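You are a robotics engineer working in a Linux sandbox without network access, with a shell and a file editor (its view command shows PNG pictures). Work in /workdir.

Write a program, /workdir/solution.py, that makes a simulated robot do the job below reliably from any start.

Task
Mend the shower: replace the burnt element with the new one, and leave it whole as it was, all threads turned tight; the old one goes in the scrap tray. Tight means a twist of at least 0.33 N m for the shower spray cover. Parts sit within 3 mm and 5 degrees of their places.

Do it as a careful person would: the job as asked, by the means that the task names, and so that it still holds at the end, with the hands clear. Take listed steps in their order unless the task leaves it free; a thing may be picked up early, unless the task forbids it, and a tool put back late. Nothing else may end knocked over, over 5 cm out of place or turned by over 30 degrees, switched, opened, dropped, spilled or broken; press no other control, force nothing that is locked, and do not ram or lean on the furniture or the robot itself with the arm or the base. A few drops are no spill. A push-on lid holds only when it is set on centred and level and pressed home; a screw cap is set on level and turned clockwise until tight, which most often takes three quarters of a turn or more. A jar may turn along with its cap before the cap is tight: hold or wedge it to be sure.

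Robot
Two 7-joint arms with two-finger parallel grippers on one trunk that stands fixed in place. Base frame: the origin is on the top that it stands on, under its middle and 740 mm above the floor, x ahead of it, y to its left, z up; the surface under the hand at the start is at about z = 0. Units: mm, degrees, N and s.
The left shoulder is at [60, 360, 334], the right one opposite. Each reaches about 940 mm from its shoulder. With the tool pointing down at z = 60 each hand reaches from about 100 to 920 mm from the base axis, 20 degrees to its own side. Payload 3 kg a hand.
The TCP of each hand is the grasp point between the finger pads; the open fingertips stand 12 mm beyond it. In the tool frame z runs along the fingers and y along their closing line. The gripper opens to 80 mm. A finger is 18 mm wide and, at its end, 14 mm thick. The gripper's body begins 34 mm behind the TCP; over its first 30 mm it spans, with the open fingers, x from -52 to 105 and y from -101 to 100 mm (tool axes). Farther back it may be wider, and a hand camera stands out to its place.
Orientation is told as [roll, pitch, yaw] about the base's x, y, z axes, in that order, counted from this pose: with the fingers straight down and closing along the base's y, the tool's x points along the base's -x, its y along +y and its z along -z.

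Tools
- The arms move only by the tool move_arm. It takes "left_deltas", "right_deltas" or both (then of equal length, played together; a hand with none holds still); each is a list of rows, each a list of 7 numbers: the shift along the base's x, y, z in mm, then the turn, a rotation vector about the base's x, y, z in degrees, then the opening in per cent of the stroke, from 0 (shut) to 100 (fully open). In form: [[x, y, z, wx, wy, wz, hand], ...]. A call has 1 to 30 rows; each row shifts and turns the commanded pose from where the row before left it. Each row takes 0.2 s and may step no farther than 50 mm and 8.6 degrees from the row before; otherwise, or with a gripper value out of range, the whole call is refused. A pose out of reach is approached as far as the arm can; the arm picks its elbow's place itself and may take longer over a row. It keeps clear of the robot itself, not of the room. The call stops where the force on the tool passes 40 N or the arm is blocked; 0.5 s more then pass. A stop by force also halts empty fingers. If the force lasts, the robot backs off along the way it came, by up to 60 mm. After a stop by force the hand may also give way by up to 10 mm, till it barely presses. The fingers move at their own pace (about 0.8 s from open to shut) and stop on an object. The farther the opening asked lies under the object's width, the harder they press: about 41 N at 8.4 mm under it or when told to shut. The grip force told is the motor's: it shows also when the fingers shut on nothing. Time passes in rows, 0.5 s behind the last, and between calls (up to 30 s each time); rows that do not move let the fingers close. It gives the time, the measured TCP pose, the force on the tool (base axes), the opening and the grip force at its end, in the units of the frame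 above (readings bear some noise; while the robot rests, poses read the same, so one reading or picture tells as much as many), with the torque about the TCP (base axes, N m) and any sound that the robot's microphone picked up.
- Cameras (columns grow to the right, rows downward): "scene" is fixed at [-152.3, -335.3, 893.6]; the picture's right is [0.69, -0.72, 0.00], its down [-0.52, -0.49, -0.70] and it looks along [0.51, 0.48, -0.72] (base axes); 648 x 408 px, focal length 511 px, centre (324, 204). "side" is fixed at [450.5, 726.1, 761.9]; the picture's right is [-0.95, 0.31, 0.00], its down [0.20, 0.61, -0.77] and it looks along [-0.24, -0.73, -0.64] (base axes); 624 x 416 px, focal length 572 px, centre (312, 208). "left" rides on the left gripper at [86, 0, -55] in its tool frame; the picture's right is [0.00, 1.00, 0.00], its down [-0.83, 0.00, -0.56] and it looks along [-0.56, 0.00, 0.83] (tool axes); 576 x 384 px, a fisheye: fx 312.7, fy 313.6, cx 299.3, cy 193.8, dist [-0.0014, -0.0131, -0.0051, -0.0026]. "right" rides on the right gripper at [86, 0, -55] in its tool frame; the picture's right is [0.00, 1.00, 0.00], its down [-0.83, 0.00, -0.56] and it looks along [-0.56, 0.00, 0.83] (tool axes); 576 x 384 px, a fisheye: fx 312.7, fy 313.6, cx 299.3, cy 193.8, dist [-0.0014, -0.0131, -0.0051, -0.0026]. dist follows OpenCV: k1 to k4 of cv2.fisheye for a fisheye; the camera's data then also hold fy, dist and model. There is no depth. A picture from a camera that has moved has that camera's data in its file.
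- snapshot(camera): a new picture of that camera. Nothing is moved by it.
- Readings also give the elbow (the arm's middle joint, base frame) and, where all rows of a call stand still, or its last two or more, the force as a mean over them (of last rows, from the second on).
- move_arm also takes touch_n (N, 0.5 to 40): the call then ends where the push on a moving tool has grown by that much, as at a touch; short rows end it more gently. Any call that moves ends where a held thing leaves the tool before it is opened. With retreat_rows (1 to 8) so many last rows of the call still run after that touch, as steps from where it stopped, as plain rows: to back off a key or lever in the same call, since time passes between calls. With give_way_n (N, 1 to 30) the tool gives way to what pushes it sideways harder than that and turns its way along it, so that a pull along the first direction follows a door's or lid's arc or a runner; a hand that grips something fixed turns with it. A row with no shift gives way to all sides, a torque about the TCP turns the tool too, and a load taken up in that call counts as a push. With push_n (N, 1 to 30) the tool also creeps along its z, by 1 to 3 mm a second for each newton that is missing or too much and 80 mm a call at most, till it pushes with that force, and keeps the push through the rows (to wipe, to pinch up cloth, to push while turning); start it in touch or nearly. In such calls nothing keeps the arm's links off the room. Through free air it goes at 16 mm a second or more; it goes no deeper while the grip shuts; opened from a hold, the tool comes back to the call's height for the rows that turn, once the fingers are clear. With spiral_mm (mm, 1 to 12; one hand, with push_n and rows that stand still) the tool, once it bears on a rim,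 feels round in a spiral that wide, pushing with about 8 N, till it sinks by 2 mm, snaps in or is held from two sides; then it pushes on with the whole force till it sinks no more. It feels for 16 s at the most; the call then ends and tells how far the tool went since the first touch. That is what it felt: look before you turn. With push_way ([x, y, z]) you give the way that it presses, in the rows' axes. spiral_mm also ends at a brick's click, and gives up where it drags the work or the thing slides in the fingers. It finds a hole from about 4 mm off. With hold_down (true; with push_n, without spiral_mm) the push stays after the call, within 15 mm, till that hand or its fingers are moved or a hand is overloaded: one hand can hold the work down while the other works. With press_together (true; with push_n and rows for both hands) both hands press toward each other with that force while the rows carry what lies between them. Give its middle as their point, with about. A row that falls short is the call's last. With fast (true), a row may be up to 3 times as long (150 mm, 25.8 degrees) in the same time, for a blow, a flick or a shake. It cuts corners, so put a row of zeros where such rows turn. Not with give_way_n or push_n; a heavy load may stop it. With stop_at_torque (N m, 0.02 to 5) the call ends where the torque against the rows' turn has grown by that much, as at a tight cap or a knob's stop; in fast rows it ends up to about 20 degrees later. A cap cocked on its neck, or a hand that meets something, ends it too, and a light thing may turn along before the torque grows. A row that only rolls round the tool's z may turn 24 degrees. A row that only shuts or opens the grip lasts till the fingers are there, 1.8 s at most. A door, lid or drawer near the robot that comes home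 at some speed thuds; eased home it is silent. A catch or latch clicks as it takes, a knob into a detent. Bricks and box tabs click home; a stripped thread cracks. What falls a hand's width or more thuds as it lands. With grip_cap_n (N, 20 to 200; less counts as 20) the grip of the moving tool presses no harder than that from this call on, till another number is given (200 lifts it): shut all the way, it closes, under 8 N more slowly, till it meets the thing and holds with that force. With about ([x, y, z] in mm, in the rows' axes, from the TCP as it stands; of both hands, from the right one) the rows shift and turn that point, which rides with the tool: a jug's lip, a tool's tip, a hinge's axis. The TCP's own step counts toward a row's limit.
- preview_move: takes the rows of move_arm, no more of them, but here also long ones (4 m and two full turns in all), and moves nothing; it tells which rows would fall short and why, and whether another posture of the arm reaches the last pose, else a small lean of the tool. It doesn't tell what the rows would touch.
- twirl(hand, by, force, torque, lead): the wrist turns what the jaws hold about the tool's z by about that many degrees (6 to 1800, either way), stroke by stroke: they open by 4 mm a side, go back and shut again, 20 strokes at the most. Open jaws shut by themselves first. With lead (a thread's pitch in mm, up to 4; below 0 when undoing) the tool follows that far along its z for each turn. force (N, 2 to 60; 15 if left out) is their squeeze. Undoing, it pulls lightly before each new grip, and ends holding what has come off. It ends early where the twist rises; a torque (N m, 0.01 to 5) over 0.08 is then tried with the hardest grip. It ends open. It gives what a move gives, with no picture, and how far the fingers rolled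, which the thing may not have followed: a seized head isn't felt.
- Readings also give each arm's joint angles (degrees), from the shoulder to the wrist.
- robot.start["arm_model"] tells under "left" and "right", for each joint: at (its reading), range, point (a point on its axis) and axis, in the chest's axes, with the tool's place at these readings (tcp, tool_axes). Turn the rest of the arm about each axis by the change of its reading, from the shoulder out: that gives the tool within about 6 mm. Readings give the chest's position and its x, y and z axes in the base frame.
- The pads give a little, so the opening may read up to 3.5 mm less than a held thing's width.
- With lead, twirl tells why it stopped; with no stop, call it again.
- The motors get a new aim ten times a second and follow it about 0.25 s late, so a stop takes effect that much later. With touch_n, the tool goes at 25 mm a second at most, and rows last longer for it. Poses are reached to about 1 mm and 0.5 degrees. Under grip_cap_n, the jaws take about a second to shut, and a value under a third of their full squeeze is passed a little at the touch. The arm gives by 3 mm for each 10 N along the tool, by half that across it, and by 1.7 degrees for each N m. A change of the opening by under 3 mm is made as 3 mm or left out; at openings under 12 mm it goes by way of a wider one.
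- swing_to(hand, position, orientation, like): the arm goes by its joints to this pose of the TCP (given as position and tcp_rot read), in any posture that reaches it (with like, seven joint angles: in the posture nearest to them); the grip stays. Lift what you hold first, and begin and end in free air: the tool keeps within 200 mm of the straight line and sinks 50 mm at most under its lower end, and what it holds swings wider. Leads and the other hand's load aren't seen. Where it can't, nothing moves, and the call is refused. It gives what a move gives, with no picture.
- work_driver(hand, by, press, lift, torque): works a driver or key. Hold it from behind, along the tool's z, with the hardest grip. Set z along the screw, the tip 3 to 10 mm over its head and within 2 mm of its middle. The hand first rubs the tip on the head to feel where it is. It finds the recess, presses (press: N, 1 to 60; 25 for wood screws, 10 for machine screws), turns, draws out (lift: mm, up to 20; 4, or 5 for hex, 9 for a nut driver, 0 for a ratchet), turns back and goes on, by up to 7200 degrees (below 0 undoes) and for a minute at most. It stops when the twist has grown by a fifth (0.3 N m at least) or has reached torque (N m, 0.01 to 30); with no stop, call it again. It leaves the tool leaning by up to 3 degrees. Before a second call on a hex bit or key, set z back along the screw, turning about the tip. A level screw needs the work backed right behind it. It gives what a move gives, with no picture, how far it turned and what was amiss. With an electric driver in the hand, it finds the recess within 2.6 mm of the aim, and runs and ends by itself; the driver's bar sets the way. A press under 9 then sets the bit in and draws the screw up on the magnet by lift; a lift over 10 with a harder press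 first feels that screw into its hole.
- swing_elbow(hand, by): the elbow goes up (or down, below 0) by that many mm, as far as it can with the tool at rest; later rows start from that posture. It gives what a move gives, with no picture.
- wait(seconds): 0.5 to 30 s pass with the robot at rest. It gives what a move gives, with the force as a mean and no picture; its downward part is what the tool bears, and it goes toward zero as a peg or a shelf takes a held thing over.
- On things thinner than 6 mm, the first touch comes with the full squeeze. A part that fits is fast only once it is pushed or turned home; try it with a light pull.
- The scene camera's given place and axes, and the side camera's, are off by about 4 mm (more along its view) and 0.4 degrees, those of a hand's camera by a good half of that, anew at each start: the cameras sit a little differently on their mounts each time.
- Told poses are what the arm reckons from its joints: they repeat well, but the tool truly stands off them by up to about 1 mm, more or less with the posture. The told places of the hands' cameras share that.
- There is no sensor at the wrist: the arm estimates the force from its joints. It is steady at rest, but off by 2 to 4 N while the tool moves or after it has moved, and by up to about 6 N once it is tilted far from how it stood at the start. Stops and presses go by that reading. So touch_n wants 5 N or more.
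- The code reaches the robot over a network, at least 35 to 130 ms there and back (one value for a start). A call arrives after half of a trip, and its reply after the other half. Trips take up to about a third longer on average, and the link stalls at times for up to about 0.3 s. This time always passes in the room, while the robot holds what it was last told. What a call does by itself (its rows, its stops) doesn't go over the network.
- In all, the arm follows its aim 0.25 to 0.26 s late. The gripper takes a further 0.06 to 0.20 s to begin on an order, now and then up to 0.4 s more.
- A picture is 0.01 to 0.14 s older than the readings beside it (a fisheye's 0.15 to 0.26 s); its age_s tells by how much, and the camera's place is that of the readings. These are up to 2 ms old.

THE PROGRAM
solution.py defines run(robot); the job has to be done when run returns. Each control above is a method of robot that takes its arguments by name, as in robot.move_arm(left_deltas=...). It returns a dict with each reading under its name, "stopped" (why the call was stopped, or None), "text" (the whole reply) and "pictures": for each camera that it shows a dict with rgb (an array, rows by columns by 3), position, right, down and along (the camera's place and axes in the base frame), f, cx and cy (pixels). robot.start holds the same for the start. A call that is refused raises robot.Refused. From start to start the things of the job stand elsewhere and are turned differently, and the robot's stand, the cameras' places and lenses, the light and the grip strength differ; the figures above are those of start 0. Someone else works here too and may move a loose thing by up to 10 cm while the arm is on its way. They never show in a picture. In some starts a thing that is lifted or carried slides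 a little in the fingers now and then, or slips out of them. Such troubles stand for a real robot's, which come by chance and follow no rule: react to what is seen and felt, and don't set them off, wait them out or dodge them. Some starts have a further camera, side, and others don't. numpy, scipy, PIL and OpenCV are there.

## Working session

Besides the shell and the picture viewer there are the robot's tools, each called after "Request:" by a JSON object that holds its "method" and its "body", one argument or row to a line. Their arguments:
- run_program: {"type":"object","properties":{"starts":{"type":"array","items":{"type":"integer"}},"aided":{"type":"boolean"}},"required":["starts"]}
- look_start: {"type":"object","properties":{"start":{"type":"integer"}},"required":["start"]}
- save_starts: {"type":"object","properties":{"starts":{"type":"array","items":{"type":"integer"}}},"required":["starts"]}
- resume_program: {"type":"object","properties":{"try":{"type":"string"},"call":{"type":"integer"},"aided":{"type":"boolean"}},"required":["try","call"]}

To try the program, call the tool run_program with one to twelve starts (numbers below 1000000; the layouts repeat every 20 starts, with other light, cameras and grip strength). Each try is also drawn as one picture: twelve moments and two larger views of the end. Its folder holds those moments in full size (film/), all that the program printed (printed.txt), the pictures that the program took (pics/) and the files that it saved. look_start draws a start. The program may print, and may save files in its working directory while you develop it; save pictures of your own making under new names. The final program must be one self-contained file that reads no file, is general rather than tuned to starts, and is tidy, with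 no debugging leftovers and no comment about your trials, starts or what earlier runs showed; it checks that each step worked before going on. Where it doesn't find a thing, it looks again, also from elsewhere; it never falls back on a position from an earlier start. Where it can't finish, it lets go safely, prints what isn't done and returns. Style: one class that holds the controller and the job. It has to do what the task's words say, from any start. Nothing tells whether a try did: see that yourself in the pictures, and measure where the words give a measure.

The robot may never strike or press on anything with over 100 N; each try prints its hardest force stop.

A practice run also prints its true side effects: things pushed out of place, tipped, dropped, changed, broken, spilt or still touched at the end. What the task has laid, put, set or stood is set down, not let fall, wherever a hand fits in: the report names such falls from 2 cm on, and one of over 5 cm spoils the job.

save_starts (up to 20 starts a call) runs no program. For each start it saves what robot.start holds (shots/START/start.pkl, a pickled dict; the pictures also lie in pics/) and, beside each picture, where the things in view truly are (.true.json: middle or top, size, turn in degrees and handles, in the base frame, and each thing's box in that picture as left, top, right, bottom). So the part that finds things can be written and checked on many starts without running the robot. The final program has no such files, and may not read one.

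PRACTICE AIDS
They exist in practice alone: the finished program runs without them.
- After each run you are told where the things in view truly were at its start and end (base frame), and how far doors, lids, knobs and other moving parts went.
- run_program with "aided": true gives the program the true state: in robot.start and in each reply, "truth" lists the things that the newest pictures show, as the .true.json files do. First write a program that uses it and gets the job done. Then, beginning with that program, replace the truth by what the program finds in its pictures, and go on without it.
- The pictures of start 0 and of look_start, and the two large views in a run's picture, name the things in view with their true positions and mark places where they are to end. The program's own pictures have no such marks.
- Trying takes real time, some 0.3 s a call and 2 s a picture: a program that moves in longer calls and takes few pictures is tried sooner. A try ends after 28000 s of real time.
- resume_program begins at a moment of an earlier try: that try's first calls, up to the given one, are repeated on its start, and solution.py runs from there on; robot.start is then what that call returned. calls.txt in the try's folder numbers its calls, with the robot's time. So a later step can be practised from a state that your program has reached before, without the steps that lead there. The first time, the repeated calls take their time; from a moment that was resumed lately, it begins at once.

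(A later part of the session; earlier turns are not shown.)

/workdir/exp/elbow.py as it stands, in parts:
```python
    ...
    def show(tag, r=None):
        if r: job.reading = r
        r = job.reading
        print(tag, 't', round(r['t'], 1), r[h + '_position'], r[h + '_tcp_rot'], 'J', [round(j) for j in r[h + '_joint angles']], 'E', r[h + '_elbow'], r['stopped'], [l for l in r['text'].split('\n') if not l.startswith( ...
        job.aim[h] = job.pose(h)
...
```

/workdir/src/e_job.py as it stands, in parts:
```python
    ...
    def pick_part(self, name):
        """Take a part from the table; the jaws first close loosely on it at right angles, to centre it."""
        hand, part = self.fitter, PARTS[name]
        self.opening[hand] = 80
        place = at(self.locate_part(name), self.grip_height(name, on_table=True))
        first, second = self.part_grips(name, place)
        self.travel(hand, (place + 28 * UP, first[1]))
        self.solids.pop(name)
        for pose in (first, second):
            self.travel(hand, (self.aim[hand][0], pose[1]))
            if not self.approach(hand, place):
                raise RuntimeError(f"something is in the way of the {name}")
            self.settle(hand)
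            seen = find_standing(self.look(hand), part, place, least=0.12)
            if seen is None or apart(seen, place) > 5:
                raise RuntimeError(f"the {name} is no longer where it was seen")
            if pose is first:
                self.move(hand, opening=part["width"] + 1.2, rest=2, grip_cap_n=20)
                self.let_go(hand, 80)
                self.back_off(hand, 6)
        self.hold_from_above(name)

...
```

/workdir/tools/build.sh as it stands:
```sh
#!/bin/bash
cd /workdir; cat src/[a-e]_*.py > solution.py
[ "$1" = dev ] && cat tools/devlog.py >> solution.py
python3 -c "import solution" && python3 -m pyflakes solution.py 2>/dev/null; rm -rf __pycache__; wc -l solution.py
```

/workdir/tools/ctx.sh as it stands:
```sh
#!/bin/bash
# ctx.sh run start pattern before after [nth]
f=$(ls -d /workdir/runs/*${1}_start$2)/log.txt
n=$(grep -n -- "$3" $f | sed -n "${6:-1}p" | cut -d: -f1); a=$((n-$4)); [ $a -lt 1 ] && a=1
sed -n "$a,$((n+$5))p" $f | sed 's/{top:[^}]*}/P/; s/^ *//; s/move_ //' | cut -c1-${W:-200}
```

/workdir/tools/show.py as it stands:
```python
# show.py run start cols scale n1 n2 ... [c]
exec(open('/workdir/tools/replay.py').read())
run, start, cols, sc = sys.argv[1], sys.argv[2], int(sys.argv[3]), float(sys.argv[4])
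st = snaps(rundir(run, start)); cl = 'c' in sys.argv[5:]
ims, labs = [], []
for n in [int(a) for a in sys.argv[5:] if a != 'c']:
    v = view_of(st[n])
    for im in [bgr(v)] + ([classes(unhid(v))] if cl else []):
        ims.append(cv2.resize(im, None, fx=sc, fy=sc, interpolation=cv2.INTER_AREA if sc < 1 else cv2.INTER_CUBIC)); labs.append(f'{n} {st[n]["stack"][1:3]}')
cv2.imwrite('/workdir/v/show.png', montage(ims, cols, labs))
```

Request:
{"method": "resume_program", "body": {
  "try": "038_start127",
  "call": 215
}}

```text
start 127: the program ran to its end; ended at 588 s after 180 calls; force stops 0; side effects: none; picture: runs/042_start127/film.png
truly, at the start (base frame, mm): new element middle [242.0, 114.0, 11.0], turned 90.0 degrees; shower spray cover middle [275.0, 0.0, 121.0], turned -90.0 degrees; scrap top [260.0, 185.0, 4.0], turned -90.0 degrees; electric shower leaflet middle [566.0, -8.0, 133.0], turned -89.0 degrees
truly, at the end (base frame, mm): red shower seal middle [540.0, -380.0, 28.0], turned -151.0 degrees; shower strainer middle [480.0, -319.0, 6.0], turned -143.0 degrees; new element middle [275.0, 0.0, 110.0], turned 87.0 degrees; blue heating chamber middle [540.0, -380.0, 28.0], turned -151.0 degrees; shower spray cover middle [482.0, -480.0, 34.0], turned 110.0 degrees; burnt element middle [266.0, 190.0, 16.0], turned 112.0 degrees; scrap top [260.0, 189.0, 4.0], turned -90.0 degrees
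True
t 588.4 calls 180
```

```bash
cd /workdir; tools/build.sh dev; df -h . | tail -1
```

```text
1675 solution.py
/dev/vda        252G  2.5G   79G   3% /
```

Request:
{"method": "run_program", "body": {
  "starts": [140,141,142,143,144,145,146,147,148,149,150,151]
}}

```text
start 140: the program ran to its end; ended at 947 s after 632 calls; force stops 0; side effects: none; picture: runs/043_start140/film.png
truly, at the start (base frame, mm): new element middle [339.0, -185.0, 12.0], turned 160.0 degrees; shower spray cover middle [275.0, 0.0, 121.0], turned -90.0 degrees; scrap top [260.0, 185.0, 4.0], turned -90.0 degrees; electric shower leaflet middle [489.0, -133.0, 133.0], turned -104.0 degrees
truly, at the end (base frame, mm): shower strainer middle [276.0, 0.0, 138.0], turned -91.0 degrees; new element middle [275.0, 0.0, 110.0], turned -90.0 degrees; shower spray cover middle [275.0, 0.0, 121.0], turned -40.0 degrees; burnt element middle [267.0, 181.0, 15.0], turned -71.0 degrees; scrap top [260.0, 185.0, 4.0], turned -90.0 degrees
Setback: the new element slipped out of the left hand
Setback: the cover slipped out of the right hand
The shower is mended.
t 947.2 calls 632

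start 141: the program ran to its end; ended at 662 s after 494 calls; force stops 0; side effects: none; picture: runs/043_start141/film.png
truly, at the start (base frame, mm): new element middle [304.0, -244.0, 12.0], turned -52.0 degrees; shower spray cover middle [275.0, 0.0, 121.0], turned -90.0 degrees; scrap top [260.0, 185.0, 4.0], turned -90.0 degrees; electric shower leaflet middle [604.0, 23.0, 133.0], turned -91.0 degrees
truly, at the end (base frame, mm): shower strainer middle [275.0, 1.0, 138.0], turned -122.0 degrees; new element middle [275.0, 0.0, 110.0], turned 93.0 degrees; shower spray cover middle [275.0, 0.0, 121.0], turned -34.0 degrees; burnt element middle [271.0, 193.0, 16.0], turned 106.0 degrees; scrap top [260.0, 185.0, 4.0], turned -90.0 degrees
Setback: the strainer slipped out of the right hand
The shower is mended.
t 661.5 calls 494

start 142: the program ran to its end; ended at 801 s after 550 calls; force stops 1, the hardest at 40 N; side effects: none; picture: runs/043_start142/film.png
truly, at the start (base frame, mm): new element middle [202.0, -95.0, 12.0], turned 136.0 degrees; shower spray cover middle [275.0, 0.0, 121.0], turned -90.0 degrees; scrap top [260.0, 185.0, 4.0], turned -90.0 degrees; electric shower leaflet middle [553.0, -61.0, 133.0], turned -107.0 degrees
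truly, at the end (base frame, mm): shower strainer middle [275.0, 0.0, 138.0], turned -91.0 degrees; new element middle [275.0, 0.0, 110.0], turned -87.0 degrees; shower spray cover middle [275.0, 0.0, 121.0], turned -37.0 degrees; burnt element middle [269.0, 184.0, 16.0], turned -69.0 degrees; scrap top [260.0, 185.0, 4.0], turned -90.0 degrees
The shower is mended.
t 800.9 calls 550

start 143: the program ran to its end; ended at 833 s after 562 calls; force stops 0; side effects: none; picture: runs/043_start143/film.png
truly, at the start (base frame, mm): new element middle [175.0, -62.0, 12.0], turned 70.0 degrees; shower spray cover middle [275.0, 100.0, 121.0], turned -90.0 degrees; scrap top [260.0, 285.0, 4.0], turned -90.0 degrees; electric shower leaflet middle [527.0, 131.0, 133.0], turned -99.0 degrees; scrap tray middle [260.0, 285.0, 15.0], turned -90.0 degrees
truly, at the end (base frame, mm): red shower seal middle [275.0, 100.0, 113.0], turned -89.0 degrees; shower strainer middle [275.0, 99.0, 138.0], turned -88.0 degrees; new element middle [275.0, 100.0, 110.0], turned -89.0 degrees; blue heating chamber middle [275.0, 100.0, 113.0], turned -89.0 degrees; shower spray cover middle [275.0, 100.0, 121.0], turned -58.0 degrees; burnt element middle [272.0, 288.0, 16.0], turned -45.0 degrees; scrap top [261.0, 285.0, 4.0], turned -90.0 degrees
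The shower is mended.
t 832.6 calls 562

start 144: the program ran to its end; ended at 869 s after 588 calls; force stops 1, the hardest at 40 N; side effects: none; picture: runs/043_start144/film.png
truly, at the start (base frame, mm): new element middle [297.0, -151.0, 12.0], turned -77.0 degrees; shower spray cover middle [225.0, -50.0, 121.0], turned -90.0 degrees; scrap top [210.0, 135.0, 4.0], turned -90.0 degrees; electric shower leaflet middle [491.0, -13.0, 133.0], turned -74.0 degrees
truly, at the end (base frame, mm): new element middle [225.0, -50.0, 110.0], turned -91.0 degrees; shower spray cover middle [225.0, -50.0, 121.0], turned -30.0 degrees; burnt element middle [220.0, 134.0, 15.0], turned 104.0 degrees; scrap top [210.0, 135.0, 4.0], turned -90.0 degrees
Setback: the strainer is no longer where it was seen
Setback: the strainer is no longer where it was seen
The shower is mended.
t 868.5 calls 588

start 145: the program ran to its end; ended at 825 s after 562 calls; force stops 0; side effects: none; picture: runs/043_start145/film.png
truly, at the start (base frame, mm): new element middle [279.0, 14.0, 11.0], turned 90.0 degrees; shower spray cover middle [275.0, -100.0, 121.0], turned -90.0 degrees; scrap top [260.0, 85.0, 4.0], turned -90.0 degrees; electric shower leaflet middle [577.0, -40.0, 133.0], turned -70.0 degrees
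truly, at the end (base frame, mm): shower spray cover middle [275.0, -100.0, 121.0], turned -65.0 degrees; burnt element middle [265.0, 89.0, 16.0], turned -73.0 degrees; scrap top [260.0, 89.0, 4.0], turned -90.0 degrees
The shower is mended.
t 825.0 calls 562

start 146: the program ran to its end; ended at 687 s after 502 calls; force stops 0; side effects: none; picture: runs/043_start146/film.png
truly, at the start (base frame, mm): new element middle [227.0, -141.0, 19.0], turned -117.0 degrees; shower spray cover middle [275.0, 100.0, 121.0], turned -90.0 degrees; scrap top [260.0, 285.0, 4.0], turned -90.0 degrees; electric shower leaflet middle [631.0, 231.0, 133.0], turned -97.0 degrees; scrap tray middle [260.0, 285.0, 15.0], turned -90.0 degrees
truly, at the end (base frame, mm): shower strainer middle [276.0, 100.0, 138.0], turned -90.0 degrees; new element middle [275.0, 100.0, 110.0], turned -89.0 degrees; shower spray cover middle [275.0, 100.0, 121.0], turned -56.0 degrees; burnt element middle [278.0, 297.0, 16.0], turned 123.0 degrees; scrap top [260.0, 285.0, 4.0], turned -90.0 degrees
The shower is mended.
t 687.0 calls 502

start 147: the program ran to its end; ended at 763 s after 547 calls; force stops 0; side effects: none; picture: runs/043_start147/film.png
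truly, at the start (base frame, mm): new element middle [242.0, 114.0, 11.0], turned 90.0 degrees; shower spray cover middle [275.0, 0.0, 121.0], turned -90.0 degrees; scrap top [260.0, 185.0, 4.0], turned -90.0 degrees; electric shower leaflet middle [566.0, -8.0, 133.0], turned -89.0 degrees
truly, at the end (base frame, mm): new element middle [275.0, 0.0, 110.0], turned 91.0 degrees; shower spray cover middle [275.0, 0.0, 121.0], turned -33.0 degrees; burnt element middle [263.0, 189.0, 16.0], turned 112.0 degrees; scrap top [260.0, 189.0, 4.0], turned -90.0 degrees
The shower is mended.
t 763.1 calls 547

start 148: the program ran to its end; ended at 698 s after 505 calls; force stops 0; side effects: none; picture: runs/043_start148/film.png
truly, at the start (base frame, mm): new element middle [170.0, -152.0, 12.0], turned -88.0 degrees; shower spray cover middle [275.0, 0.0, 121.0], turned -90.0 degrees; scrap top [260.0, 185.0, 4.0], turned -90.0 degrees; electric shower leaflet middle [652.0, -29.0, 133.0], turned -94.0 degrees
truly, at the end (base frame, mm): new element middle [275.0, 0.0, 110.0], turned -90.0 degrees; blue heating chamber middle [275.0, 0.0, 113.0], turned -91.0 degrees; shower spray cover middle [275.0, 0.0, 121.0], turned -33.0 degrees; burnt element middle [272.0, 187.0, 16.0], turned -67.0 degrees; scrap top [260.0, 185.0, 4.0], turned -90.0 degrees
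The shower is mended.
t 698.3 calls 505

start 149: the program ran to its end; ended at 673 s after 480 calls; force stops 0; side effects: none; picture: runs/043_start149/film.png
truly, at the start (base frame, mm): new element middle [166.0, -98.0, 12.0], turned 158.0 degrees; shower spray cover middle [275.0, 0.0, 121.0], turned -90.0 degrees; scrap top [260.0, 185.0, 4.0], turned -90.0 degrees; electric shower leaflet middle [595.0, 53.0, 133.0], turned -72.0 degrees
truly, at the end (base frame, mm): red shower seal middle [275.0, 0.0, 113.0], turned -91.0 degrees; new element middle [275.0, 0.0, 110.0], turned -92.0 degrees; blue heating chamber middle [275.0, 0.0, 113.0], turned -91.0 degrees; shower spray cover middle [275.0, 0.0, 121.0], turned -31.0 degrees; burnt element middle [266.0, 188.0, 16.0], turned 112.0 degrees; scrap top [260.0, 185.0, 4.0], turned -90.0 degrees
The shower is mended.
t 672.9 calls 480

start 150: the program ran to its end; ended at 831 s after 553 calls; force stops 0; side effects: none; picture: runs/043_start150/film.png
truly, at the start (base frame, mm): new element middle [239.0, -138.0, 12.0], turned -59.0 degrees; shower spray cover middle [225.0, 50.0, 121.0], turned -90.0 degrees; scrap top [210.0, 235.0, 4.0], turned -90.0 degrees; electric shower leaflet middle [470.0, -28.0, 133.0], turned -105.0 degrees; scrap tray middle [210.0, 235.0, 15.0], turned -90.0 degrees
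truly, at the end (base frame, mm): red shower seal middle [224.0, 50.0, 113.0], turned -89.0 degrees; new element middle [225.0, 50.0, 110.0], turned -90.0 degrees; blue heating chamber middle [225.0, 50.0, 113.0], turned -89.0 degrees; shower spray cover middle [225.0, 50.0, 121.0], turned -34.0 degrees; burnt element middle [217.0, 243.0, 16.0], turned 114.0 degrees; scrap top [210.0, 235.0, 4.0], turned -90.0 degrees
The shower is mended.
t 831.2 calls 553

start 151: the program ran to its end; ended at 727 s after 536 calls; force stops 0; side effects: none; picture: runs/043_start151/film.png
truly, at the start (base frame, mm): new element middle [337.0, -190.0, 12.0], turned 106.0 degrees; shower spray cover middle [275.0, 0.0, 121.0], turned -90.0 degrees; scrap top [260.0, 185.0, 4.0], turned -90.0 degrees; electric shower leaflet middle [644.0, 18.0, 133.0], turned -91.0 degrees
truly, at the end (base frame, mm): new element middle [275.0, 0.0, 110.0], turned -90.0 degrees; shower spray cover middle [275.0, 0.0, 121.0], turned -32.0 degrees; burnt element middle [272.0, 186.0, 16.0], turned -73.0 degrees; scrap top [260.0, 185.0, 4.0], turned -90.0 degrees
Setback: something is in the way of the cover
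The shower is mended.
t 727.3 calls 536
```

```bash
cd /workdir; for s in 140 141 142 143 144 145 146 147 148 149 150 151; do echo "== $s"; grep -n "twirl" runs/043_start$s/log.txt | cut -c1-330 | tail -2; done; ls runs/043_start140
```

```text
== 140
1424:        #612 twirl r n0 by=540 force=25 lead=2 torque=0.55 t920 [274.7,-0.5,146.4] [0.1,0.0,69.3] F[0.08,1.05,0.3] w71.5 g0.0 J[33,-1,26,153,2,28,-11] {'stopped': 'the twist at the wrist rose to the torque asked for','fingers rolled': 209.0,'strokes': 3}
== 141
1071:        #474 twirl r n0 by=540 force=25 lead=2 torque=0.55 t635 [274.7,0.4,146.1] [0.1,0.1,65.3] F[0.62,1.65,-0.38] w72.0 g0.0 J[32,-1,28,153,2,28,-7] {'stopped': 'the twist at the wrist rose to the torque asked for','fingers rolled': 233.0,'strokes': 3}
== 142
1218:        #530 twirl r n0 by=540 force=25 lead=2 torque=0.55 t774 [274.6,0.0,146.8] [0.0,0.0,48.6] F[0.51,0.59,-0.17] w71.3 g0.1 J[35,-1,24,153,1,28,10] {'stopped': 'the twist at the wrist rose to the torque asked for','fingers rolled': 234.0,'strokes': 3}
== 143
1220:        #540 twirl r n0 by=540 force=25 lead=2 torque=0.55 t802 [275.6,99.6,147.1] [0.0,0.0,60.4] F[1.81,1.03,1.66] w72.3 g0.1 J[55,11,10,136,-3,33,7] {'stopped': 'the twist at the wrist rose to the torque asked for','fingers rolled': 241.0,'strokes': 3}
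== 144
1303:        #568 twirl l n0 by=540 force=25 lead=2 torque=0.55 t840 [224.7,-50.2,147.0] [-0.4,0.0,-159.0] F[0.02,2.5,0.96] w72.2 g0.0 J[15,3,52,148,-5,30,-87] {'stopped': 'the twist at the wrist rose to the torque asked for','fingers rolled': 214.0,'strokes': 3}
== 145
1234:        #541 twirl l n0 by=540 force=25 lead=2 torque=0.55 t796 [274.9,-100.1,146.4] [0.0,0.0,164.4] F[0.39,1.9,-0.22] w72.5 g0.0 J[14,17,49,135,-22,36,-115] {'stopped': 'the twist at the wrist rose to the torque asked for','fingers rolled': 255.0,'strokes': 3}
== 146
1065:        #481 twirl r n0 by=540 force=25 lead=2 torque=0.55 t659 [275.0,100.1,146.8] [0.0,0.0,61.6] F[0.05,-0.36,0.46] w72.4 g0.2 J[46,11,18,136,-6,34,8] {'stopped': 'the twist at the wrist rose to the torque asked for','fingers rolled': 241.0,'strokes': 3}
== 147
1218:        #527 twirl r n0 by=540 force=25 lead=2 torque=0.55 t738 [275.0,-0.6,146.6] [0.0,0.1,78.7] F[0.13,-1.24,1.19] w71.5 g0.1 J[36,-2,24,153,1,29,-20] {'stopped': 'the twist at the wrist rose to the torque asked for','fingers rolled': 210.0,'strokes': 3}
== 148
1076:        #484 twirl r n0 by=540 force=25 lead=2 torque=0.55 t669 [274.3,0.3,145.9] [0.1,0.2,32.2] F[-1.63,-0.19,0.49] w71.4 g0.1 J[33,-1,26,153,2,29,26] {'stopped': 'the twist at the wrist rose to the torque asked for','fingers rolled': 234.0,'strokes': 3}
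== 149
1043:        #459 twirl r n0 by=540 force=25 lead=2 torque=0.55 t644 [274.8,-0.6,146.5] [0.1,0.0,67.5] F[1.02,0.63,0.18] w72.1 g0.0 J[33,-1,26,153,1,29,-9] {'stopped': 'the twist at the wrist rose to the torque asked for','fingers rolled': 209.0,'strokes': 3}
== 150
1211:        #532 twirl r n0 by=540 force=25 lead=2 torque=0.55 t801 [224.4,49.5,145.1] [0.0,0.0,40.0] F[-0.49,-0.84,0.31] w72.3 g0.0 J[38,2,29,149,-2,29,30] {'stopped': 'the twist at the wrist rose to the torque asked for','fingers rolled': 234.0,'strokes': 3}
== 151
1123:        #516 twirl r n0 by=540 force=25 lead=2 torque=0.55 t701 [275.1,1.0,146.1] [0.0,-0.2,69.8] F[1.75,-0.47,0.03] w71.5 g0.1 J[34,-1,26,153,1,28,-12] {'stopped': 'the twist at the wrist rose to the torque asked for','fingers rolled': 209.0,'strokes': 3}
calls.txt
film
film.png
log.txt
pics
printed.txt
solution.py
states.pkl
```

View /workdir/runs/043_start140/film.png

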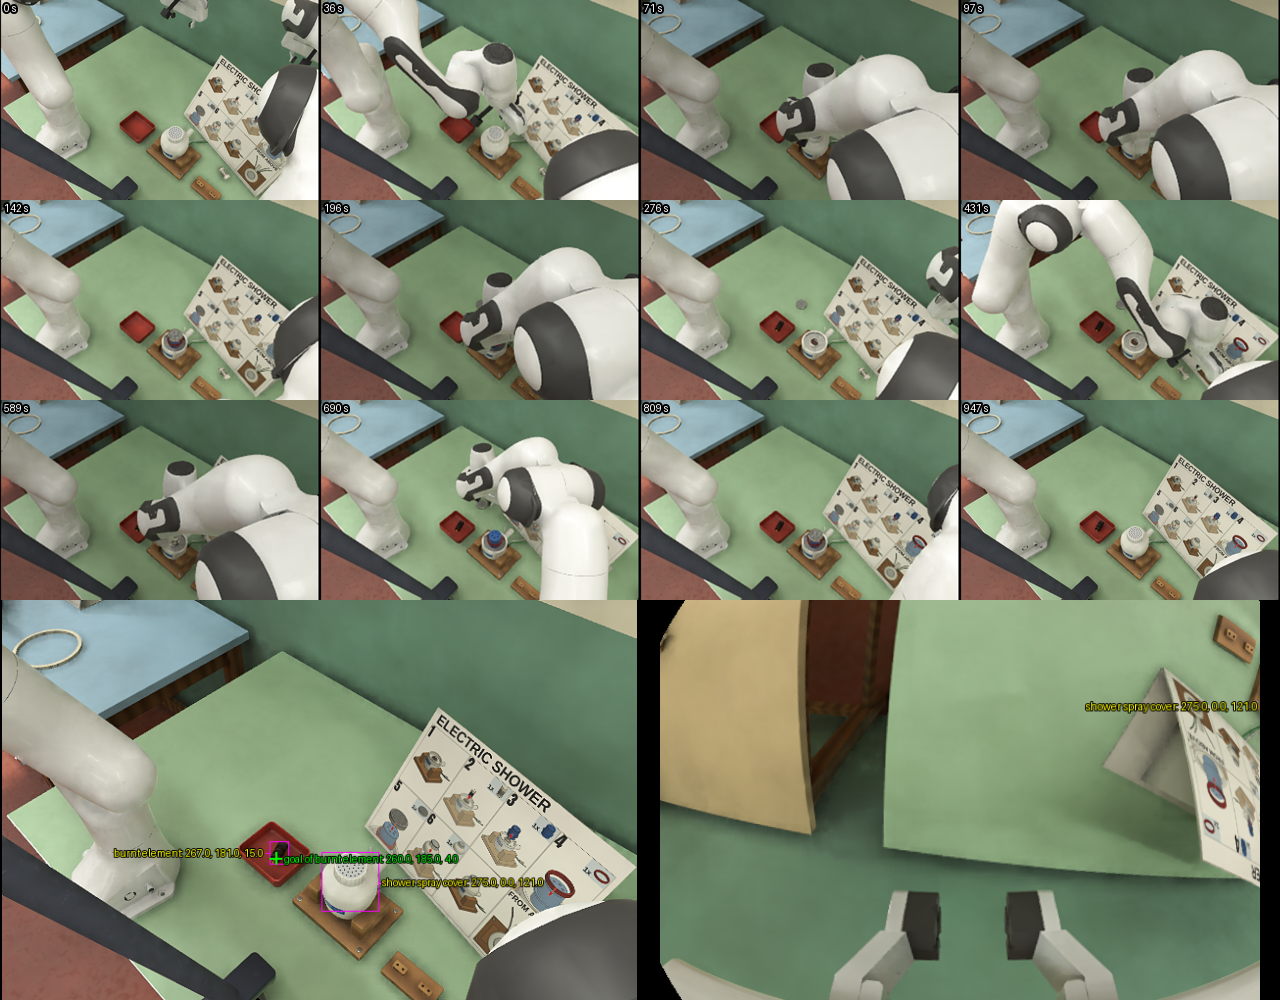

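```bash
cd /workdir; W=210 tools/ctx.sh 043 144 "no longer where" 22 2 1; echo; W=210 tools/ctx.sh 043 151 "in the way of the cover" 22 2 1
```

```text
#388 snap left
views_of -> (<view>)
find_standing(<view>, P, [400.1 321.6])
outline ([400.6 321.3], 0.79)
find_standing -> [400.6 321.3]
locate_part -> [400.6 321.3]
part_grips(strainer, [400.6 321.3 14.5])
arc(left, ([400.6 321.3 42.5], R(38;0,-0)), 0) -> <18>
part_grips -> (([400.6 321.3 14.5], R(38;0,-0)), ([400.6 321.3 14.5], R(-52;0,-0)))
arc(left, ([400.6 321.3 42.5], R(38;0,-0)), 0) -> <18>
#390 l n14  t595 [400.7,316.0,212.2] [0.2,-0.3,15.1] F[0.8,0.6,0.3] w80.0 g0.0 J[17,-25,-11,164,-8,41,28] 
#391 l n3  t596 [400.7,322.0,107.0] [0.1,0.2,38.5] F[-1.1,2.4,-0.1] w80.0 g0.1 J[15,-4,-9,166,-2,18,46] 
#392 l n2  t597 [400.9,321.6,42.8] [0.1,0.2,38.3] F[-1.2,2.9,-0.1] w80.0 g0.0 J[12,12,-4,164,10,5,38] 
arc(left, ([400.6 321.3 42.5], R(38;0,-0)), 0) -> (([400.9 321.6 42.8], R(38;-0,0)), ([400.6 321.3 42.5], R(38;0,-0)))
#393 l n1  t598 [400.7,321.4,42.8] [0.1,0.1,38.3] F[-1.4,2.8,-0.2] w80.0 g0.0 J[13,12,-4,164,10,5,38] 
approach(left, [400.6 321.3 14.5])
#394 l n7 touch_n=9 t600 [400.6,321.0,14.4] [0.1,0.1,38.4] F[-1.1,3.3,-0.3] w80.0 g0.0 J[9,19,0,162,11,-1,36] 
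approach -> True
#395 l n1  t601 [400.4,321.0,14.2] [0.1,0.1,38.3] F[-0.91,3.54,-0.37] w80.0 g0.0 J[9,19,0,162,11,-1,36] 
#396 snap left
find_standing(<view>, P, [400.6 321.3 14.5], least=0.12)
outline ([388.6 309.3], 0.00)
!! RuntimeError: the strainer is no longer where it was seen
!! RuntimeError: the strainer is no longer where it was seen
withdraw()

arc(right, ([492.6 -446.0 150.0], R(104;-2,-0)), 0) -> <17>
#411 r n14  t546 [498.7,-378.3,153.8] [-0.1,1.6,104.2] F[2.0,-0.2,0.9] w79.6 g0.1 J[-1,0,-2,149,-3,30,-104] 
#412 r n2  t547 [493.6,-445.9,150.4] [0.2,1.9,104.3] F[2.3,0.5,-1.0] w79.6 g0.0 J[-5,1,-6,149,-3,29,-112] 
#413 r n1  t548 [493.8,-445.4,150.6] [0.2,2.0,104.2] F[2.36,0.5,-1.09] w79.6 g0.1 J[-5,1,-6,149,-4,29,-112] 
#414 snap right
views_of -> (<view>)
find_standing(<view>, P, [500.6 -477.8])
outline ([501.1 -477.7], 0.52)
find_standing -> [501.1 -477.7]
locate_part -> [501.1 -477.7]
part_grips(cover, [501.1 -477.7 59.0])
arc(right, ([501.1 -477.7 87.0], R(-20;0,-0)), 0) -> <17>
part_grips -> (([501.1 -477.7 59.0], R(-20;0,-0)), ([501.1 -477.7 59.0], R(-110;0,-0)))
arc(right, ([501.1 -477.7 87.0], R(-20;0,-0)), 0) -> <17>
#416 r n14  t551 [500.4,-473.8,107.1] [-0.7,0.0,-4.8] F[0.8,-0.5,0.1] w79.6 g0.1 J[1,10,-14,146,4,24,-13] 
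#417 r n2  t552 [501.2,-478.1,106.8] [-0.2,-0.1,-20.3] F[0.7,-1.4,1.0] w79.6 g0.1 J[6,11,-19,146,8,24,0] 
#418 r n1  t553 [500.8,-478.0,87.1] [-0.2,-0.1,-20.3] F[1.7,-2.1,-0.2] w79.6 g0.0 J[5,14,-18,145,11,22,-2] 
arc(right, ([501.1 -477.7 87.0], R(-20;0,-0)), 0) -> (([500.8 -478.0 87.1], R(-20;-0,-0)), ([501.1 -477.7 87.0], R(-20;0,-0)))
approach(right, [501.1 -477.7 59.0])
#419 r n7 touch_n=9 t555 [501.0,-477.7,79.0] [-0.4,0.0,-20.4] F[-0.8,-1.1,1.1] w79.7 g0.2 J[4,16,-17,145,12,20,-3] {'stopped': "stopped in row 4 (right hand): the force on the tool changed by as much as was ask
#420 r n6 touch_n=9 t556 [501.0,-477.6,78.9] [-0.6,0.0,-20.4] F[0.0,-1.2,0.9] w79.6 g0.2 J[4,16,-17,145,12,20,-3] {'stopped': "stopped in row 2 (right hand): the force on the tool changed by as much as was aske
approach -> False
!! RuntimeError: something is in the way of the cover
!! RuntimeError: something is in the way of the cover
!! RuntimeError: something is in the way of the cover
```

```bash
cd /workdir; W=210 tools/ctx.sh 043 140 "new element slipped" 7 1 1; echo; W=210 tools/ctx.sh 043 140 "cover slipped" 7 1 1; echo; W=210 tools/ctx.sh 043 141 "strainer slipped" 7 1 1; grep -n "force" runs/043_start142/log.txt runs/043_start144/log.txt | grep -i "stopped" | cut -c1-300
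```

```text
#230 l n1  t348 [337.0,-185.1,15.4] [0.6,-4.1,-20.5] F[0.1,-1.2,2.5] w66.2 g0.0 J[52,41,10,112,-22,26,59] 
#231 l n1  t349 [337.9,-185.9,16.6] [0.5,-4.1,-20.5] F[-0.2,-0.4,2.2] w66.2 g0.1 J[52,41,10,112,-22,26,59] 
#232 l n1  t350 [336.9,-185.1,15.4] [0.6,-4.1,-20.5] F[-0.3,-0.8,2.3] w66.2 g0.1 J[52,41,10,112,-22,26,59] 
grip(left, 44, 30, 6)
#233 l n3 grip_cap_n=30 t352 [337.1,-185.1,15.4] [0.6,-4.1,-20.5] F[0.16,-1.24,1.25] w46.6 g30.3 J[52,41,10,112,-22,26,59] 
grip -> True
#234 l n4  t353 [335.9,-185.1,41.2] [0.6,-3.9,-20.5] F[-0.5,-2.3,-0.6] w28.1 g0.1 J[51,37,12,113,-21,29,58] {'stopped': 'stopped in row 4 (left hand): the held thing left the tool; the commanded pose is now the
!! RuntimeError: the new element slipped out of the left hand
!! RuntimeError: the new element slipped out of the left hand

over_shower(212, -255.70)
#520 swing r n0 by=400 t776 [503.3,-519.0,58.9] [0.2,-0.2,-114.7] F[-1.1,1.2,-0.6] w57.1 g44.2 J[-1,20,-16,142,16,19,83] {'right hand out of reach,approached as far as the arm can': 'row 1'}
arc(right, ([275.3 0.76 212.0], R(104;0,-0)), 50) -> <29>
arc(right, ([275.3 0.76 212.0], R(104;0,-0)), 100) -> <29>
arc(right, ([275.3 0.76 212.0], R(104;0,-0)), 150) -> <29>
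arc(right, ([275.3 0.76 212.0], R(104;0,-0)), 0) -> <29>
#521 r n5  t778 [503.0,-518.6,183.9] [0.2,0.0,-114.6] F[-0.5,0.8,-1.7] w0.0 g32.8 J[4,1,-24,143,0,37,95] {'stopped': 'stopped in row 4 (right hand): the held thing left the tool; the commanded pose is now the m
!! RuntimeError: the cover slipped out of the right hand
!! RuntimeError: the cover slipped out of the right hand

arc(right, ([500.0 -300.0 39.5], R(53;0,-0)), 0) -> <14>
arc(right, ([500.0 -300.0 39.5], R(53;0,-0)), 50) -> <15>
arc(right, ([500.0 -300.0 39.5], R(53;0,-0)), 100) -> <17>
arc(right, ([500.0 -300.0 39.5], R(53;0,-0)), 150) -> <20>
arc(right, ([500.0 -300.0 39.5], R(53;0,-0)), 0) -> <14>
#116 r n1  t164 [274.6,1.0,174.9] [0.2,0.0,104.1] F[-0.8,1.6,0.0] w47.5 g20.2 J[37,-6,22,152,4,34,-48] 
#117 r n13  t167 [471.3,-209.9,94.5] [0.1,-0.1,64.9] F[-1.4,2.8,-1.2] w27.5 g0.0 J[16,10,4,149,-1,21,-44] {'stopped': 'stopped in row 10 (right hand): the held thing left the tool; the commanded pose is now the
!! RuntimeError: the strainer slipped out of the right hand
!! RuntimeError: the strainer slipped out of the right hand
runs/043_start142/log.txt:570:              #225 move_ l n8 touch_n=9 t350 [207.3,-105.9,22.0] [13.5,20.2,-56.2] F[1.7,0.5,2.6] w41.9 g0.1 J[59,35,15,119,-20,52,30] {'stopped': "stopped in row 8 (left hand): the force on the tool changed by as much as was asked; the commanded pose now lies on the ro
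runs/043_start142/log.txt:901:          #380 move_ r n3  t555 [274.9,0.5,131.2] [-0.6,0.1,103.9] F[-3.05,-2.94,19.86] w42.2 g18.2 J[34,1,25,153,-2,25,-43] {'stopped': 'stopped in row 3 (right hand): the force on the tool passed its limit at 40 N (the readings are from after the stop); the commanded 
runs/043_start142/log.txt:1218:        #530 twirl r n0 by=540 force=25 lead=2 torque=0.55 t774 [274.6,0.0,146.8] [0.0,0.0,48.6] F[0.51,0.59,-0.17] w71.3 g0.1 J[35,-1,24,153,1,28,10] {'stopped': 'the twist at the wrist rose to the torque asked for','fingers rolled': 234.0,'strokes': 3}
runs/043_start144/log.txt:1204:              #520 move_ l n3  t751 [224.9,-50.3,152.9] [0.0,0.0,-113.4] F[4.8,-8.1,-12.6] w56.4 g32.3 J[13,2,55,148,-3,31,-43] {'stopped': 'stopped in row 2 (left hand): the force on the tool passed its limit at 40 N (the readings are from after the stop); the command
runs/043_start144/log.txt:1303:        #568 twirl l n0 by=540 force=25 lead=2 torque=0.55 t840 [224.7,-50.2,147.0] [-0.4,0.0,-159.0] F[0.02,2.5,0.96] w72.2 g0.0 J[15,3,52,148,-5,30,-87] {'stopped': 'the twist at the wrist rose to the torque asked for','fingers rolled': 214.0,'strokes': 3}
```

```bash
cd /workdir; grep -n "locate_part ->\|!! Runtime\|outline (" runs/043_start144/log.txt | cut -c1-150 | sed -n 1,40p; echo; grep -n "locate_part ->\|!! Runtime" runs/043_start151/log.txt | cut -c1-150; W=230 tools/ctx.sh 043 144 "passed its limit" 12 8 1
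```

```text
239:          outline ([479.2 480.7], 0.76)
241:      locate_part -> [479.2 480.7]
298:          outline ([400.1 321.6], 0.80)
300:      locate_part -> [400.1 321.6]
358:          outline ([399.5 540.2], 0.73)
360:      locate_part -> [399.5 540.2]
469:            outline ([298.0 -154.3 12.3 102.8 2.2], 0.47)
470:            outline ([298.0 -154.3 12.4 102.9 2.6], 0.47)
471:            outline ([298.0 -154.3 12.2 102.9 1.98], 0.47)
472:            outline ([297.9 -154.3 12.3 102.6 2.3], 0.47)
473:            outline ([296.1 -153.3 22.0 106.5 40.3], 0.27)
474:            outline ([298.1 -154.5 11.6 283.7 0.12], 0.39)
475:            outline ([296.9 -152.4 16.4 283.3 -14.9], 0.31)
476:            outline ([297.6 -152.6 16.4 283.9 14.9], 0.32)
477:            outline ([297.0 -152.4 16.2 283.2 -14.4], 0.31)
478:            outline ([296.6 -153.5 23.2 278.1 51.4], 0.28)
488:            outline ([297.9 -154.2 12.3 102.9 2.5], 0.44)
489:            outline ([298.0 -154.2 12.3 103.2 2.4], 0.44)
490:            outline ([298.0 -154.2 12.2 103.0 2.2], 0.44)
491:            outline ([297.9 -154.2 12.1 103.2 2.00], 0.44)
492:            outline ([294.6 -153.6 21.8 115.1 38.4], 0.21)
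493:            outline ([298.1 -154.5 11.5 283.4 0.01], 0.34)
494:            outline ([297.7 -153.6 13.7 284.0 -6.5], 0.28)
495:            outline ([296.6 -152.9 16.4 280.3 15.0], 0.27)
496:            outline ([298.2 -154.5 11.5 283.4 0.02], 0.34)
497:            outline ([298.2 -153.7 23.3 266.7 52.5], 0.21)
515:              outline ([297.7 -154.6 11.8 102.9 0.95], 0.45)
516:              outline ([297.8 -154.6 11.8 102.9 0.91], 0.45)
517:              outline ([297.8 -154.6 11.8 102.9 0.78], 0.45)
518:              outline ([298.1 -151.8 20.6 105.0 -31.7], 0.24)
519:              outline ([298.0 -155.9 23.5 100.7 57.1], 0.29)
520:              outline ([297.6 -154.6 11.5 283.6 0.00], 0.37)
521:              outline ([296.8 -153.9 13.9 285.2 -7.0], 0.34)
522:              outline ([296.4 -152.9 17.0 287.7 17.2], 0.31)
523:              outline ([296.5 -152.7 15.8 284.9 -12.9], 0.31)
524:              outline ([296.5 -153.5 23.4 279.8 54.6], 0.27)
534:              outline ([297.9 -154.3 12.1 103.0 1.65], 0.42)
535:              outline ([297.8 -154.4 11.8 102.9 0.98], 0.42)
536:              outline ([297.6 -154.3 12.7 103.5 3.4], 0.42)
537:              outline ([297.8 -154.3 12.3 103.0 2.2], 0.42)

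239:      locate_part -> [500.6 -477.8]
301:      locate_part -> [501.8 -299.3]
361:      locate_part -> [540.0 -380.1]
674:        locate_part -> [540.9 -380.6]
805:        locate_part -> [502.7 -299.4]
917:          locate_part -> [501.1 -477.7]
930:          !! RuntimeError: something is in the way of the cover
931:        !! RuntimeError: something is in the way of the cover
932:      !! RuntimeError: something is in the way of the cover
958:          locate_part -> [451.1 -527.9]
#513 l n10 touch_n=9 t743 [224.1,-49.7,164.5] [0.0,0.1,-113.5] F[-2.2,2.6,-0.4] w56.5 g33.0 J[13,-2,55,148,2,33,-47] 
approach -> True
#514 l n1  t744 [224.2,-49.6,164.4] [0.0,0.1,-113.5] F[-2.2,2.6,-0.5] w56.5 g32.8 J[13,-2,55,148,2,33,-47] 
#515 l n1  t745 [224.8,-50.1,163.9] [0.0,0.1,-113.5] F[-2.1,3.0,-0.7] w56.5 g33.1 J[13,-1,55,148,2,32,-47] 
touch_down(left, 153.60)
approach(left, [224.5 -49.8 156.6], step=3)
#516 l n3 touch_n=9 t746 [224.5,-50.0,156.5] [0.0,0.0,-113.5] F[-2.3,2.1,0.5] w56.5 g33.4 J[13,1,55,148,-1,31,-44] 
approach -> True
press(left, 147.60, 4.50)
#517 l n3  t747 [224.4,-49.9,156.4] [0.0,0.1,-113.5] F[-2.27,2.41,0.26] w56.5 g33.5 J[13,1,55,148,-1,31,-44] 
#518 l n3  t748 [224.1,-50.1,155.4] [0.0,0.1,-113.5] F[-2.03,2.17,0.08] w56.5 g32.5 J[13,1,55,148,-2,31,-44] 
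#519 l n3  t750 [224.3,-49.9,154.0] [0.0,0.1,-113.5] F[-1.5,2.17,0.13] w56.5 g32.2 J[13,1,55,148,-2,31,-44] 
#520 l n3  t751 [224.9,-50.3,152.9] [0.0,0.0,-113.4] F[4.8,-8.1,-12.6] w56.4 g32.3 J[13,2,55,148,-3,31,-43] {'stopped': 'stopped in row 2 (left hand): the force on the tool passed its limit at 40 N (the readings are from after the
press -> (4.50, False)
#521 l n1  t752 [224.9,-50.4,152.9] [-0.1,0.1,-113.5] F[-0.66,1.48,1.32] w56.4 g32.1 J[13,2,55,148,-3,31,-43] 
touch_down -> 152.90
lower_in -> 0.30
leave_in_shower(cover, 0.30)
#522 l n2  t753 [224.8,-50.4,152.9] [0.1,0.0,-113.4] F[-1.89,1.37,1.77] w61.4 g0.0 J[13,2,55,148,-3,31,-43] 
#523 l n2  t754 [224.8,-50.4,152.9] [0.0,0.0,-113.4] F[-1.85,1.21,1.72] w80.0 g0.1 J[13,2,55,148,-3,31,-43] 
sits(cover, False)
```

```bash
cd /workdir; grep -n "locate_part ->\|!! Runtime\|find_standing ->" runs/043_start144/log.txt | cut -c1-150 | tail -22; W=200 tools/ctx.sh 043 144 "no longer where" 14 1 3; ls runs/043_start144/pics | tail -14
```

```text
360:      locate_part -> [399.5 540.2]
804:          find_standing -> [399.7 540.3]
805:        locate_part -> [399.7 540.3]
822:        find_standing -> [399.6 540.2]
837:        find_standing -> [399.4 540.1]
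926:          find_standing -> [400.6 321.3]
927:        locate_part -> [400.6 321.3]
944:        !! RuntimeError: the strainer is no longer where it was seen
945:      !! RuntimeError: the strainer is no longer where it was seen
988:          find_standing -> [450.0 330.3]
989:        locate_part -> [450.0 330.3]
1005:        find_standing -> [455.1 332.4]
1006:        !! RuntimeError: the strainer is no longer where it was seen
1007:      !! RuntimeError: the strainer is no longer where it was seen
1031:          find_standing -> [450.5 330.4]
1032:        locate_part -> [450.5 330.4]
1048:        find_standing -> [449.5 329.7]
1064:        find_standing -> [449.2 333.1]
1140:            find_standing -> [478.7 480.7]
1141:          locate_part -> [478.7 480.7]
1160:          find_standing -> [478.9 479.7]
1175:          find_standing -> [481.1 479.9]
part_grips -> (([450.0 330.3 14.5], R(38;0,-0)), ([450.0 330.3 14.5], R(-52;0,-0)))
arc(left, ([450.0 330.3 42.5], R(38;0,-0)), 0) -> (([480.1 347.5 93.6], R(30;-1,2)), ([465.2 338.5 92.0], R(34;-1,1)), ([450.0 330.3 92.0], R(38;0,-0)))
#420 l n2  t625 [449.6,330.0,92.2] [0.2,-0.2,38.4] F[-0.5,2.7,-2.1] w80.0 g0.1 J[-10,5,13,158,-5,17,46] 
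#421 l n2  t626 [450.0,330.5,42.1] [0.2,-0.1,38.3] F[-0.1,2.3,-0.4] w80.0 g0.1 J[-6,16,7,156,-14,9,53] 
arc(left, ([450.0 330.3 42.5], R(38;0,-0)), 0) -> (([450.0 330.5 42.1], R(38;0,0)), ([450.0 330.3 42.5], R(38;0,-0)))
#422 l n1  t627 [450.5,329.9,42.2] [0.2,-0.1,38.3] F[-0.5,2.5,-0.5] w80.0 g0.0 J[-6,16,7,155,-14,9,53] 
approach(left, [450.0 330.3 14.5])
#423 l n7 touch_n=9 t629 [450.4,330.0,14.6] [0.2,-0.1,38.3] F[-2.2,0.7,-0.1] w80.0 g0.0 J[-2,22,3,154,-16,5,55] 
approach -> True
#424 l n1  t630 [450.3,330.0,14.8] [0.2,-0.1,38.3] F[-2.23,0.6,-0.1] w80.0 g0.0 J[-2,22,3,154,-16,5,55] 
#425 snap left
find_standing(<view>, P, [450.0 330.3 14.5], least=0.12)
outline ([455.1 332.4], 0.29)
find_standing -> [455.1 332.4]
!! RuntimeError: the strainer is no longer where it was seen
!! RuntimeError: the strainer is no longer where it was seen
473_left.json
473_left.png
486_left.json
486_left.png
493_left.json
493_left.png
503_left.json
503_left.png
537_left.json
537_left.png
548_left.json
548_left.png
557_left.json
557_left.png
```

```bash
cd /workdir; ls runs/043_start144/pics | grep png | tr '\n' ' '; python3 tools/show.py 043 144 2 1 425 2>&1 | tail -3; grep -n "snap left" runs/043_start144/log.txt | sed -n 1,100p | awk '{print $2}' | tr '\n' ' '
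```

```text
000_left.png 000_right.png 000_scene.png 000_side.png 005_left.png 007_right.png 020_right.png 026_right.png 034_right.png 047_left.png 054_left.png 058_left.png 134_left.png 161_left.png 189_left.png 201_left.png 221_left.png 226_left.png 236_right.png 241_right.png 246_right.png 250_right.png 280_right.png 286_right.png 295_right.png 310_right.png 322_right.png 325_right.png 328_right.png 372_left.png 381_left.png 390_left.png 435_left.png 443_left.png 458_left.png 462_left.png 466_left.png 473_left.png 486_left.png 493_left.png 503_left.png 537_left.png 548_left.png 557_left.png #4 #38 #43 #47 #109 #133 #158 #169 #187 #192 #328 #336 #345 #388 #396 #410 #414 #418 #425 #437 #444 #454 #487 #497 #506 
```

```bash
cd /workdir; cat tools/show.py | head -30; python3 - <<'EOF'
from PIL import Image
fs=['435','443','466','473']
ims=[Image.open(f'/workdir/runs/043_start144/pics/{f}_left.png') for f in fs]
w,h=ims[0].size
o=Image.new('RGB',(2*w,2*h))
for i,im in enumerate(ims): o.paste(im,((i%2)*w,(i//2)*h))
o.save('/workdir/v/show.png')
EOF
```

```text
# show.py run start cols scale n1 n2 ... [c]
exec(open('/workdir/tools/replay.py').read())
run, start, cols, sc = sys.argv[1], sys.argv[2], int(sys.argv[3]), float(sys.argv[4])
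st = snaps(rundir(run, start)); cl = 'c' in sys.argv[5:]
ims, labs = [], []
for n in [int(a) for a in sys.argv[5:] if a != 'c']:
    v = view_of(st[n])
    for im in [bgr(v)] + ([classes(unhid(v))] if cl else []):
        ims.append(cv2.resize(im, None, fx=sc, fy=sc, interpolation=cv2.INTER_AREA if sc < 1 else cv2.INTER_CUBIC)); labs.append(f'{n} {st[n]["stack"][1:3]}')
cv2.imwrite('/workdir/v/show.png', montage(ims, cols, labs))
```

View /workdir/v/show.png

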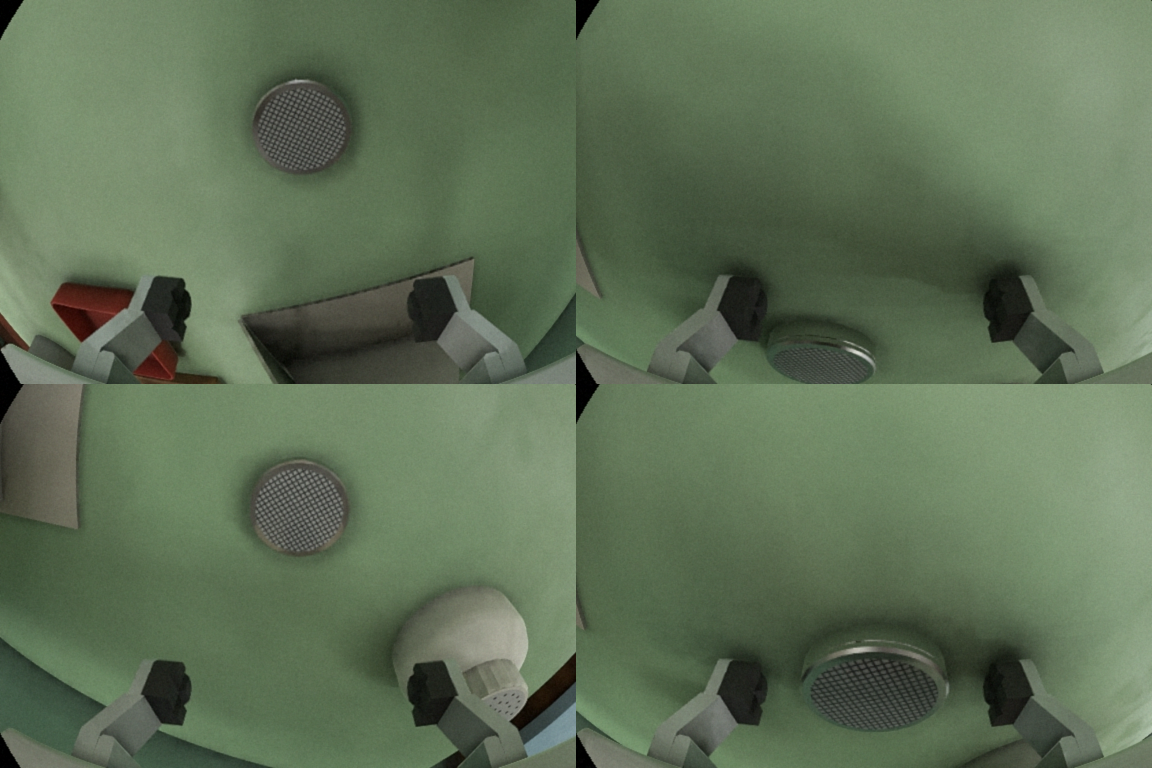

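```bash
cd /workdir; python3 - <<'EOF'
import re,glob,numpy as np
out={}
for f in sorted(glob.glob('runs/0[34]*/log.txt')):
    L=open(f).read().split('\n')
    for i,l in enumerate(L):
        m=re.search(r'find_standing\(<view>, P, \[([-\d. ]+)\], least=0.12\)',l)
        if m:
            p=np.array(m.group(1).split(),float)
            m2=re.search(r'outline \(\[([-\d. ]+)\], ([-\d.]+)\)',L[i+1])
            if m2:
                q=np.array(m2.group(1).split(),float)
                out.setdefault(round(p[2]),[]).append((np.linalg.norm(q[:2]-p[:2]),float(m2.group(2)),f[5:17]))
for k,v in out.items():
    d=np.array([a[0] for a in v]); s=np.array([a[1] for a in v])
    print(k,len(v),'miss pct',np.percentile(d,[50,80,90,95]).round(1),'score pct',np.percentile(s,[2,5,20,50]).round(2))
    print('   ',[(round(a[0],1),a[1],a[2]) for a in sorted(v,reverse=True)[:8]])
EOF
grep -n "def find_standing" -A 22 src/c_finders.py
```

```text
68:def find_standing(view, part, near, least=0.28):
69-    """Where in plan a round part stands on the table close to near, or None if it shows less contrast than this."""
70-    rings = np.concatenate([circle(height * UP, UP, radius) for height, radius in part["rings"]])
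71-    tries = plan_grid(near, (12, 12), 6).reshape(-1, 2)
72-    start = max(tries, key=lambda place: outline_contrast(view, part["look"], rings + at(place, 0), 6)[0])
73-    fit, contrast = fit_outline([view], part["look"], lambda place: [rings + at(place, 0)], start, (3, 3))
74-    return fit if contrast > least else None
75-
76-
77-def wears_seal(view, place):
78-    """Whether the red seal shows on the flange of a chamber that stands at this place."""
79-    return sample(view, "red", circle(at(place, 32), UP, 25)).mean() > 0.25
80-
81-
82-def slanted(yaw, slant):
83-    return heading(yaw) * np.cos(np.radians(slant)) + UP * np.sin(np.radians(slant))
84-
85-
86-def find_lying(views, name, near, solids, reach=20):
87-    """An element that lies close to near or leans there on one of the solids, or None.
88-
89-    Gives the middle of its body, the way its pins point and how plainly they show.
90-    """
```

```bash
cd /workdir; python3 - <<'EOF'
import re,glob,numpy as np
out={}
for f in sorted(glob.glob('runs/0[34]*/log.txt')):
    L=open(f).read().split('\n')
    for i,l in enumerate(L):
        m=re.search(r'find_standing\(.*\[([-\d. ]+)\], least=0.12\)',l)
        if m:
            p=np.array(m.group(1).split(),float)
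            m2=re.search(r'\(\[([-\d. ]+)\], ([-\d.]+)\)',L[i+1])
            if m2:
                q=np.array(m2.group(1).split(),float)
                out.setdefault(round(p[2]),[]).append((np.linalg.norm(q[:2]-p[:2]),float(m2.group(2)),f[5:17]))
for k,v in out.items():
    d=np.array([a[0] for a in v]); s=np.array([a[1] for a in v])
    print(k,len(v),'miss pct',np.percentile(d,[50,80,90,95]).round(1),'score pct',np.percentile(s,[2,5,20,50]).round(2))
    print('   ',[(round(float(a[0]),1),a[1],a[2]) for a in sorted(v,reverse=True)[:8]])
EOF
```

```text
47 98 miss pct [ 1.1  1.7  8.4 16.6] score pct [0.28 0.3  0.53 0.66]
    [(18.8, 0.85, '038_start110'), (18.8, 0.91, '038_start110'), (18.5, 0.64, '038_start106'), (18.4, 0.57, '035_start92/'), (17.1, 0.87, '035_start88/'), (16.5, 0.68, '035_start92/'), (14.5, 0.22, '038_start113'), (14.1, 0.3, '038_start113')]
14 90 miss pct [ 1.8  2.7  5.3 11.7] score pct [0.31 0.35 0.52 0.64]
    [(17.0, 0.0, '043_start144'), (14.6, 0.85, '038_start110'), (14.3, 0.79, '038_start110'), (13.7, 0.83, '038_start110'), (11.9, 0.6, '038_start119'), (11.5, 0.68, '038_start118'), (11.1, 0.67, '037_start88/'), (5.5, 0.29, '043_start144')]
59 76 miss pct [0.9 1.3 1.6 1.7] score pct [0.31 0.32 0.37 0.48]
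    [(2.5, 0.36, '043_start144'), (2.3, 0.31, '043_start145'), (1.9, 0.4, '035_start94/'), (1.7, 0.36, '035_start85/'), (1.7, 0.33, '035_start80/'), (1.7, 0.34, '038_start119'), (1.7, 0.33, '035_start91/'), (1.7, 0.52, '035_start83/')]
```

```bash
cd /workdir; sed -i 's/if seen is None or apart(seen, place) > 5:/if seen is None or apart(seen, place) > 7:/' src/e_job.py; tools/build.sh dev
```

```text
1675 solution.py
```

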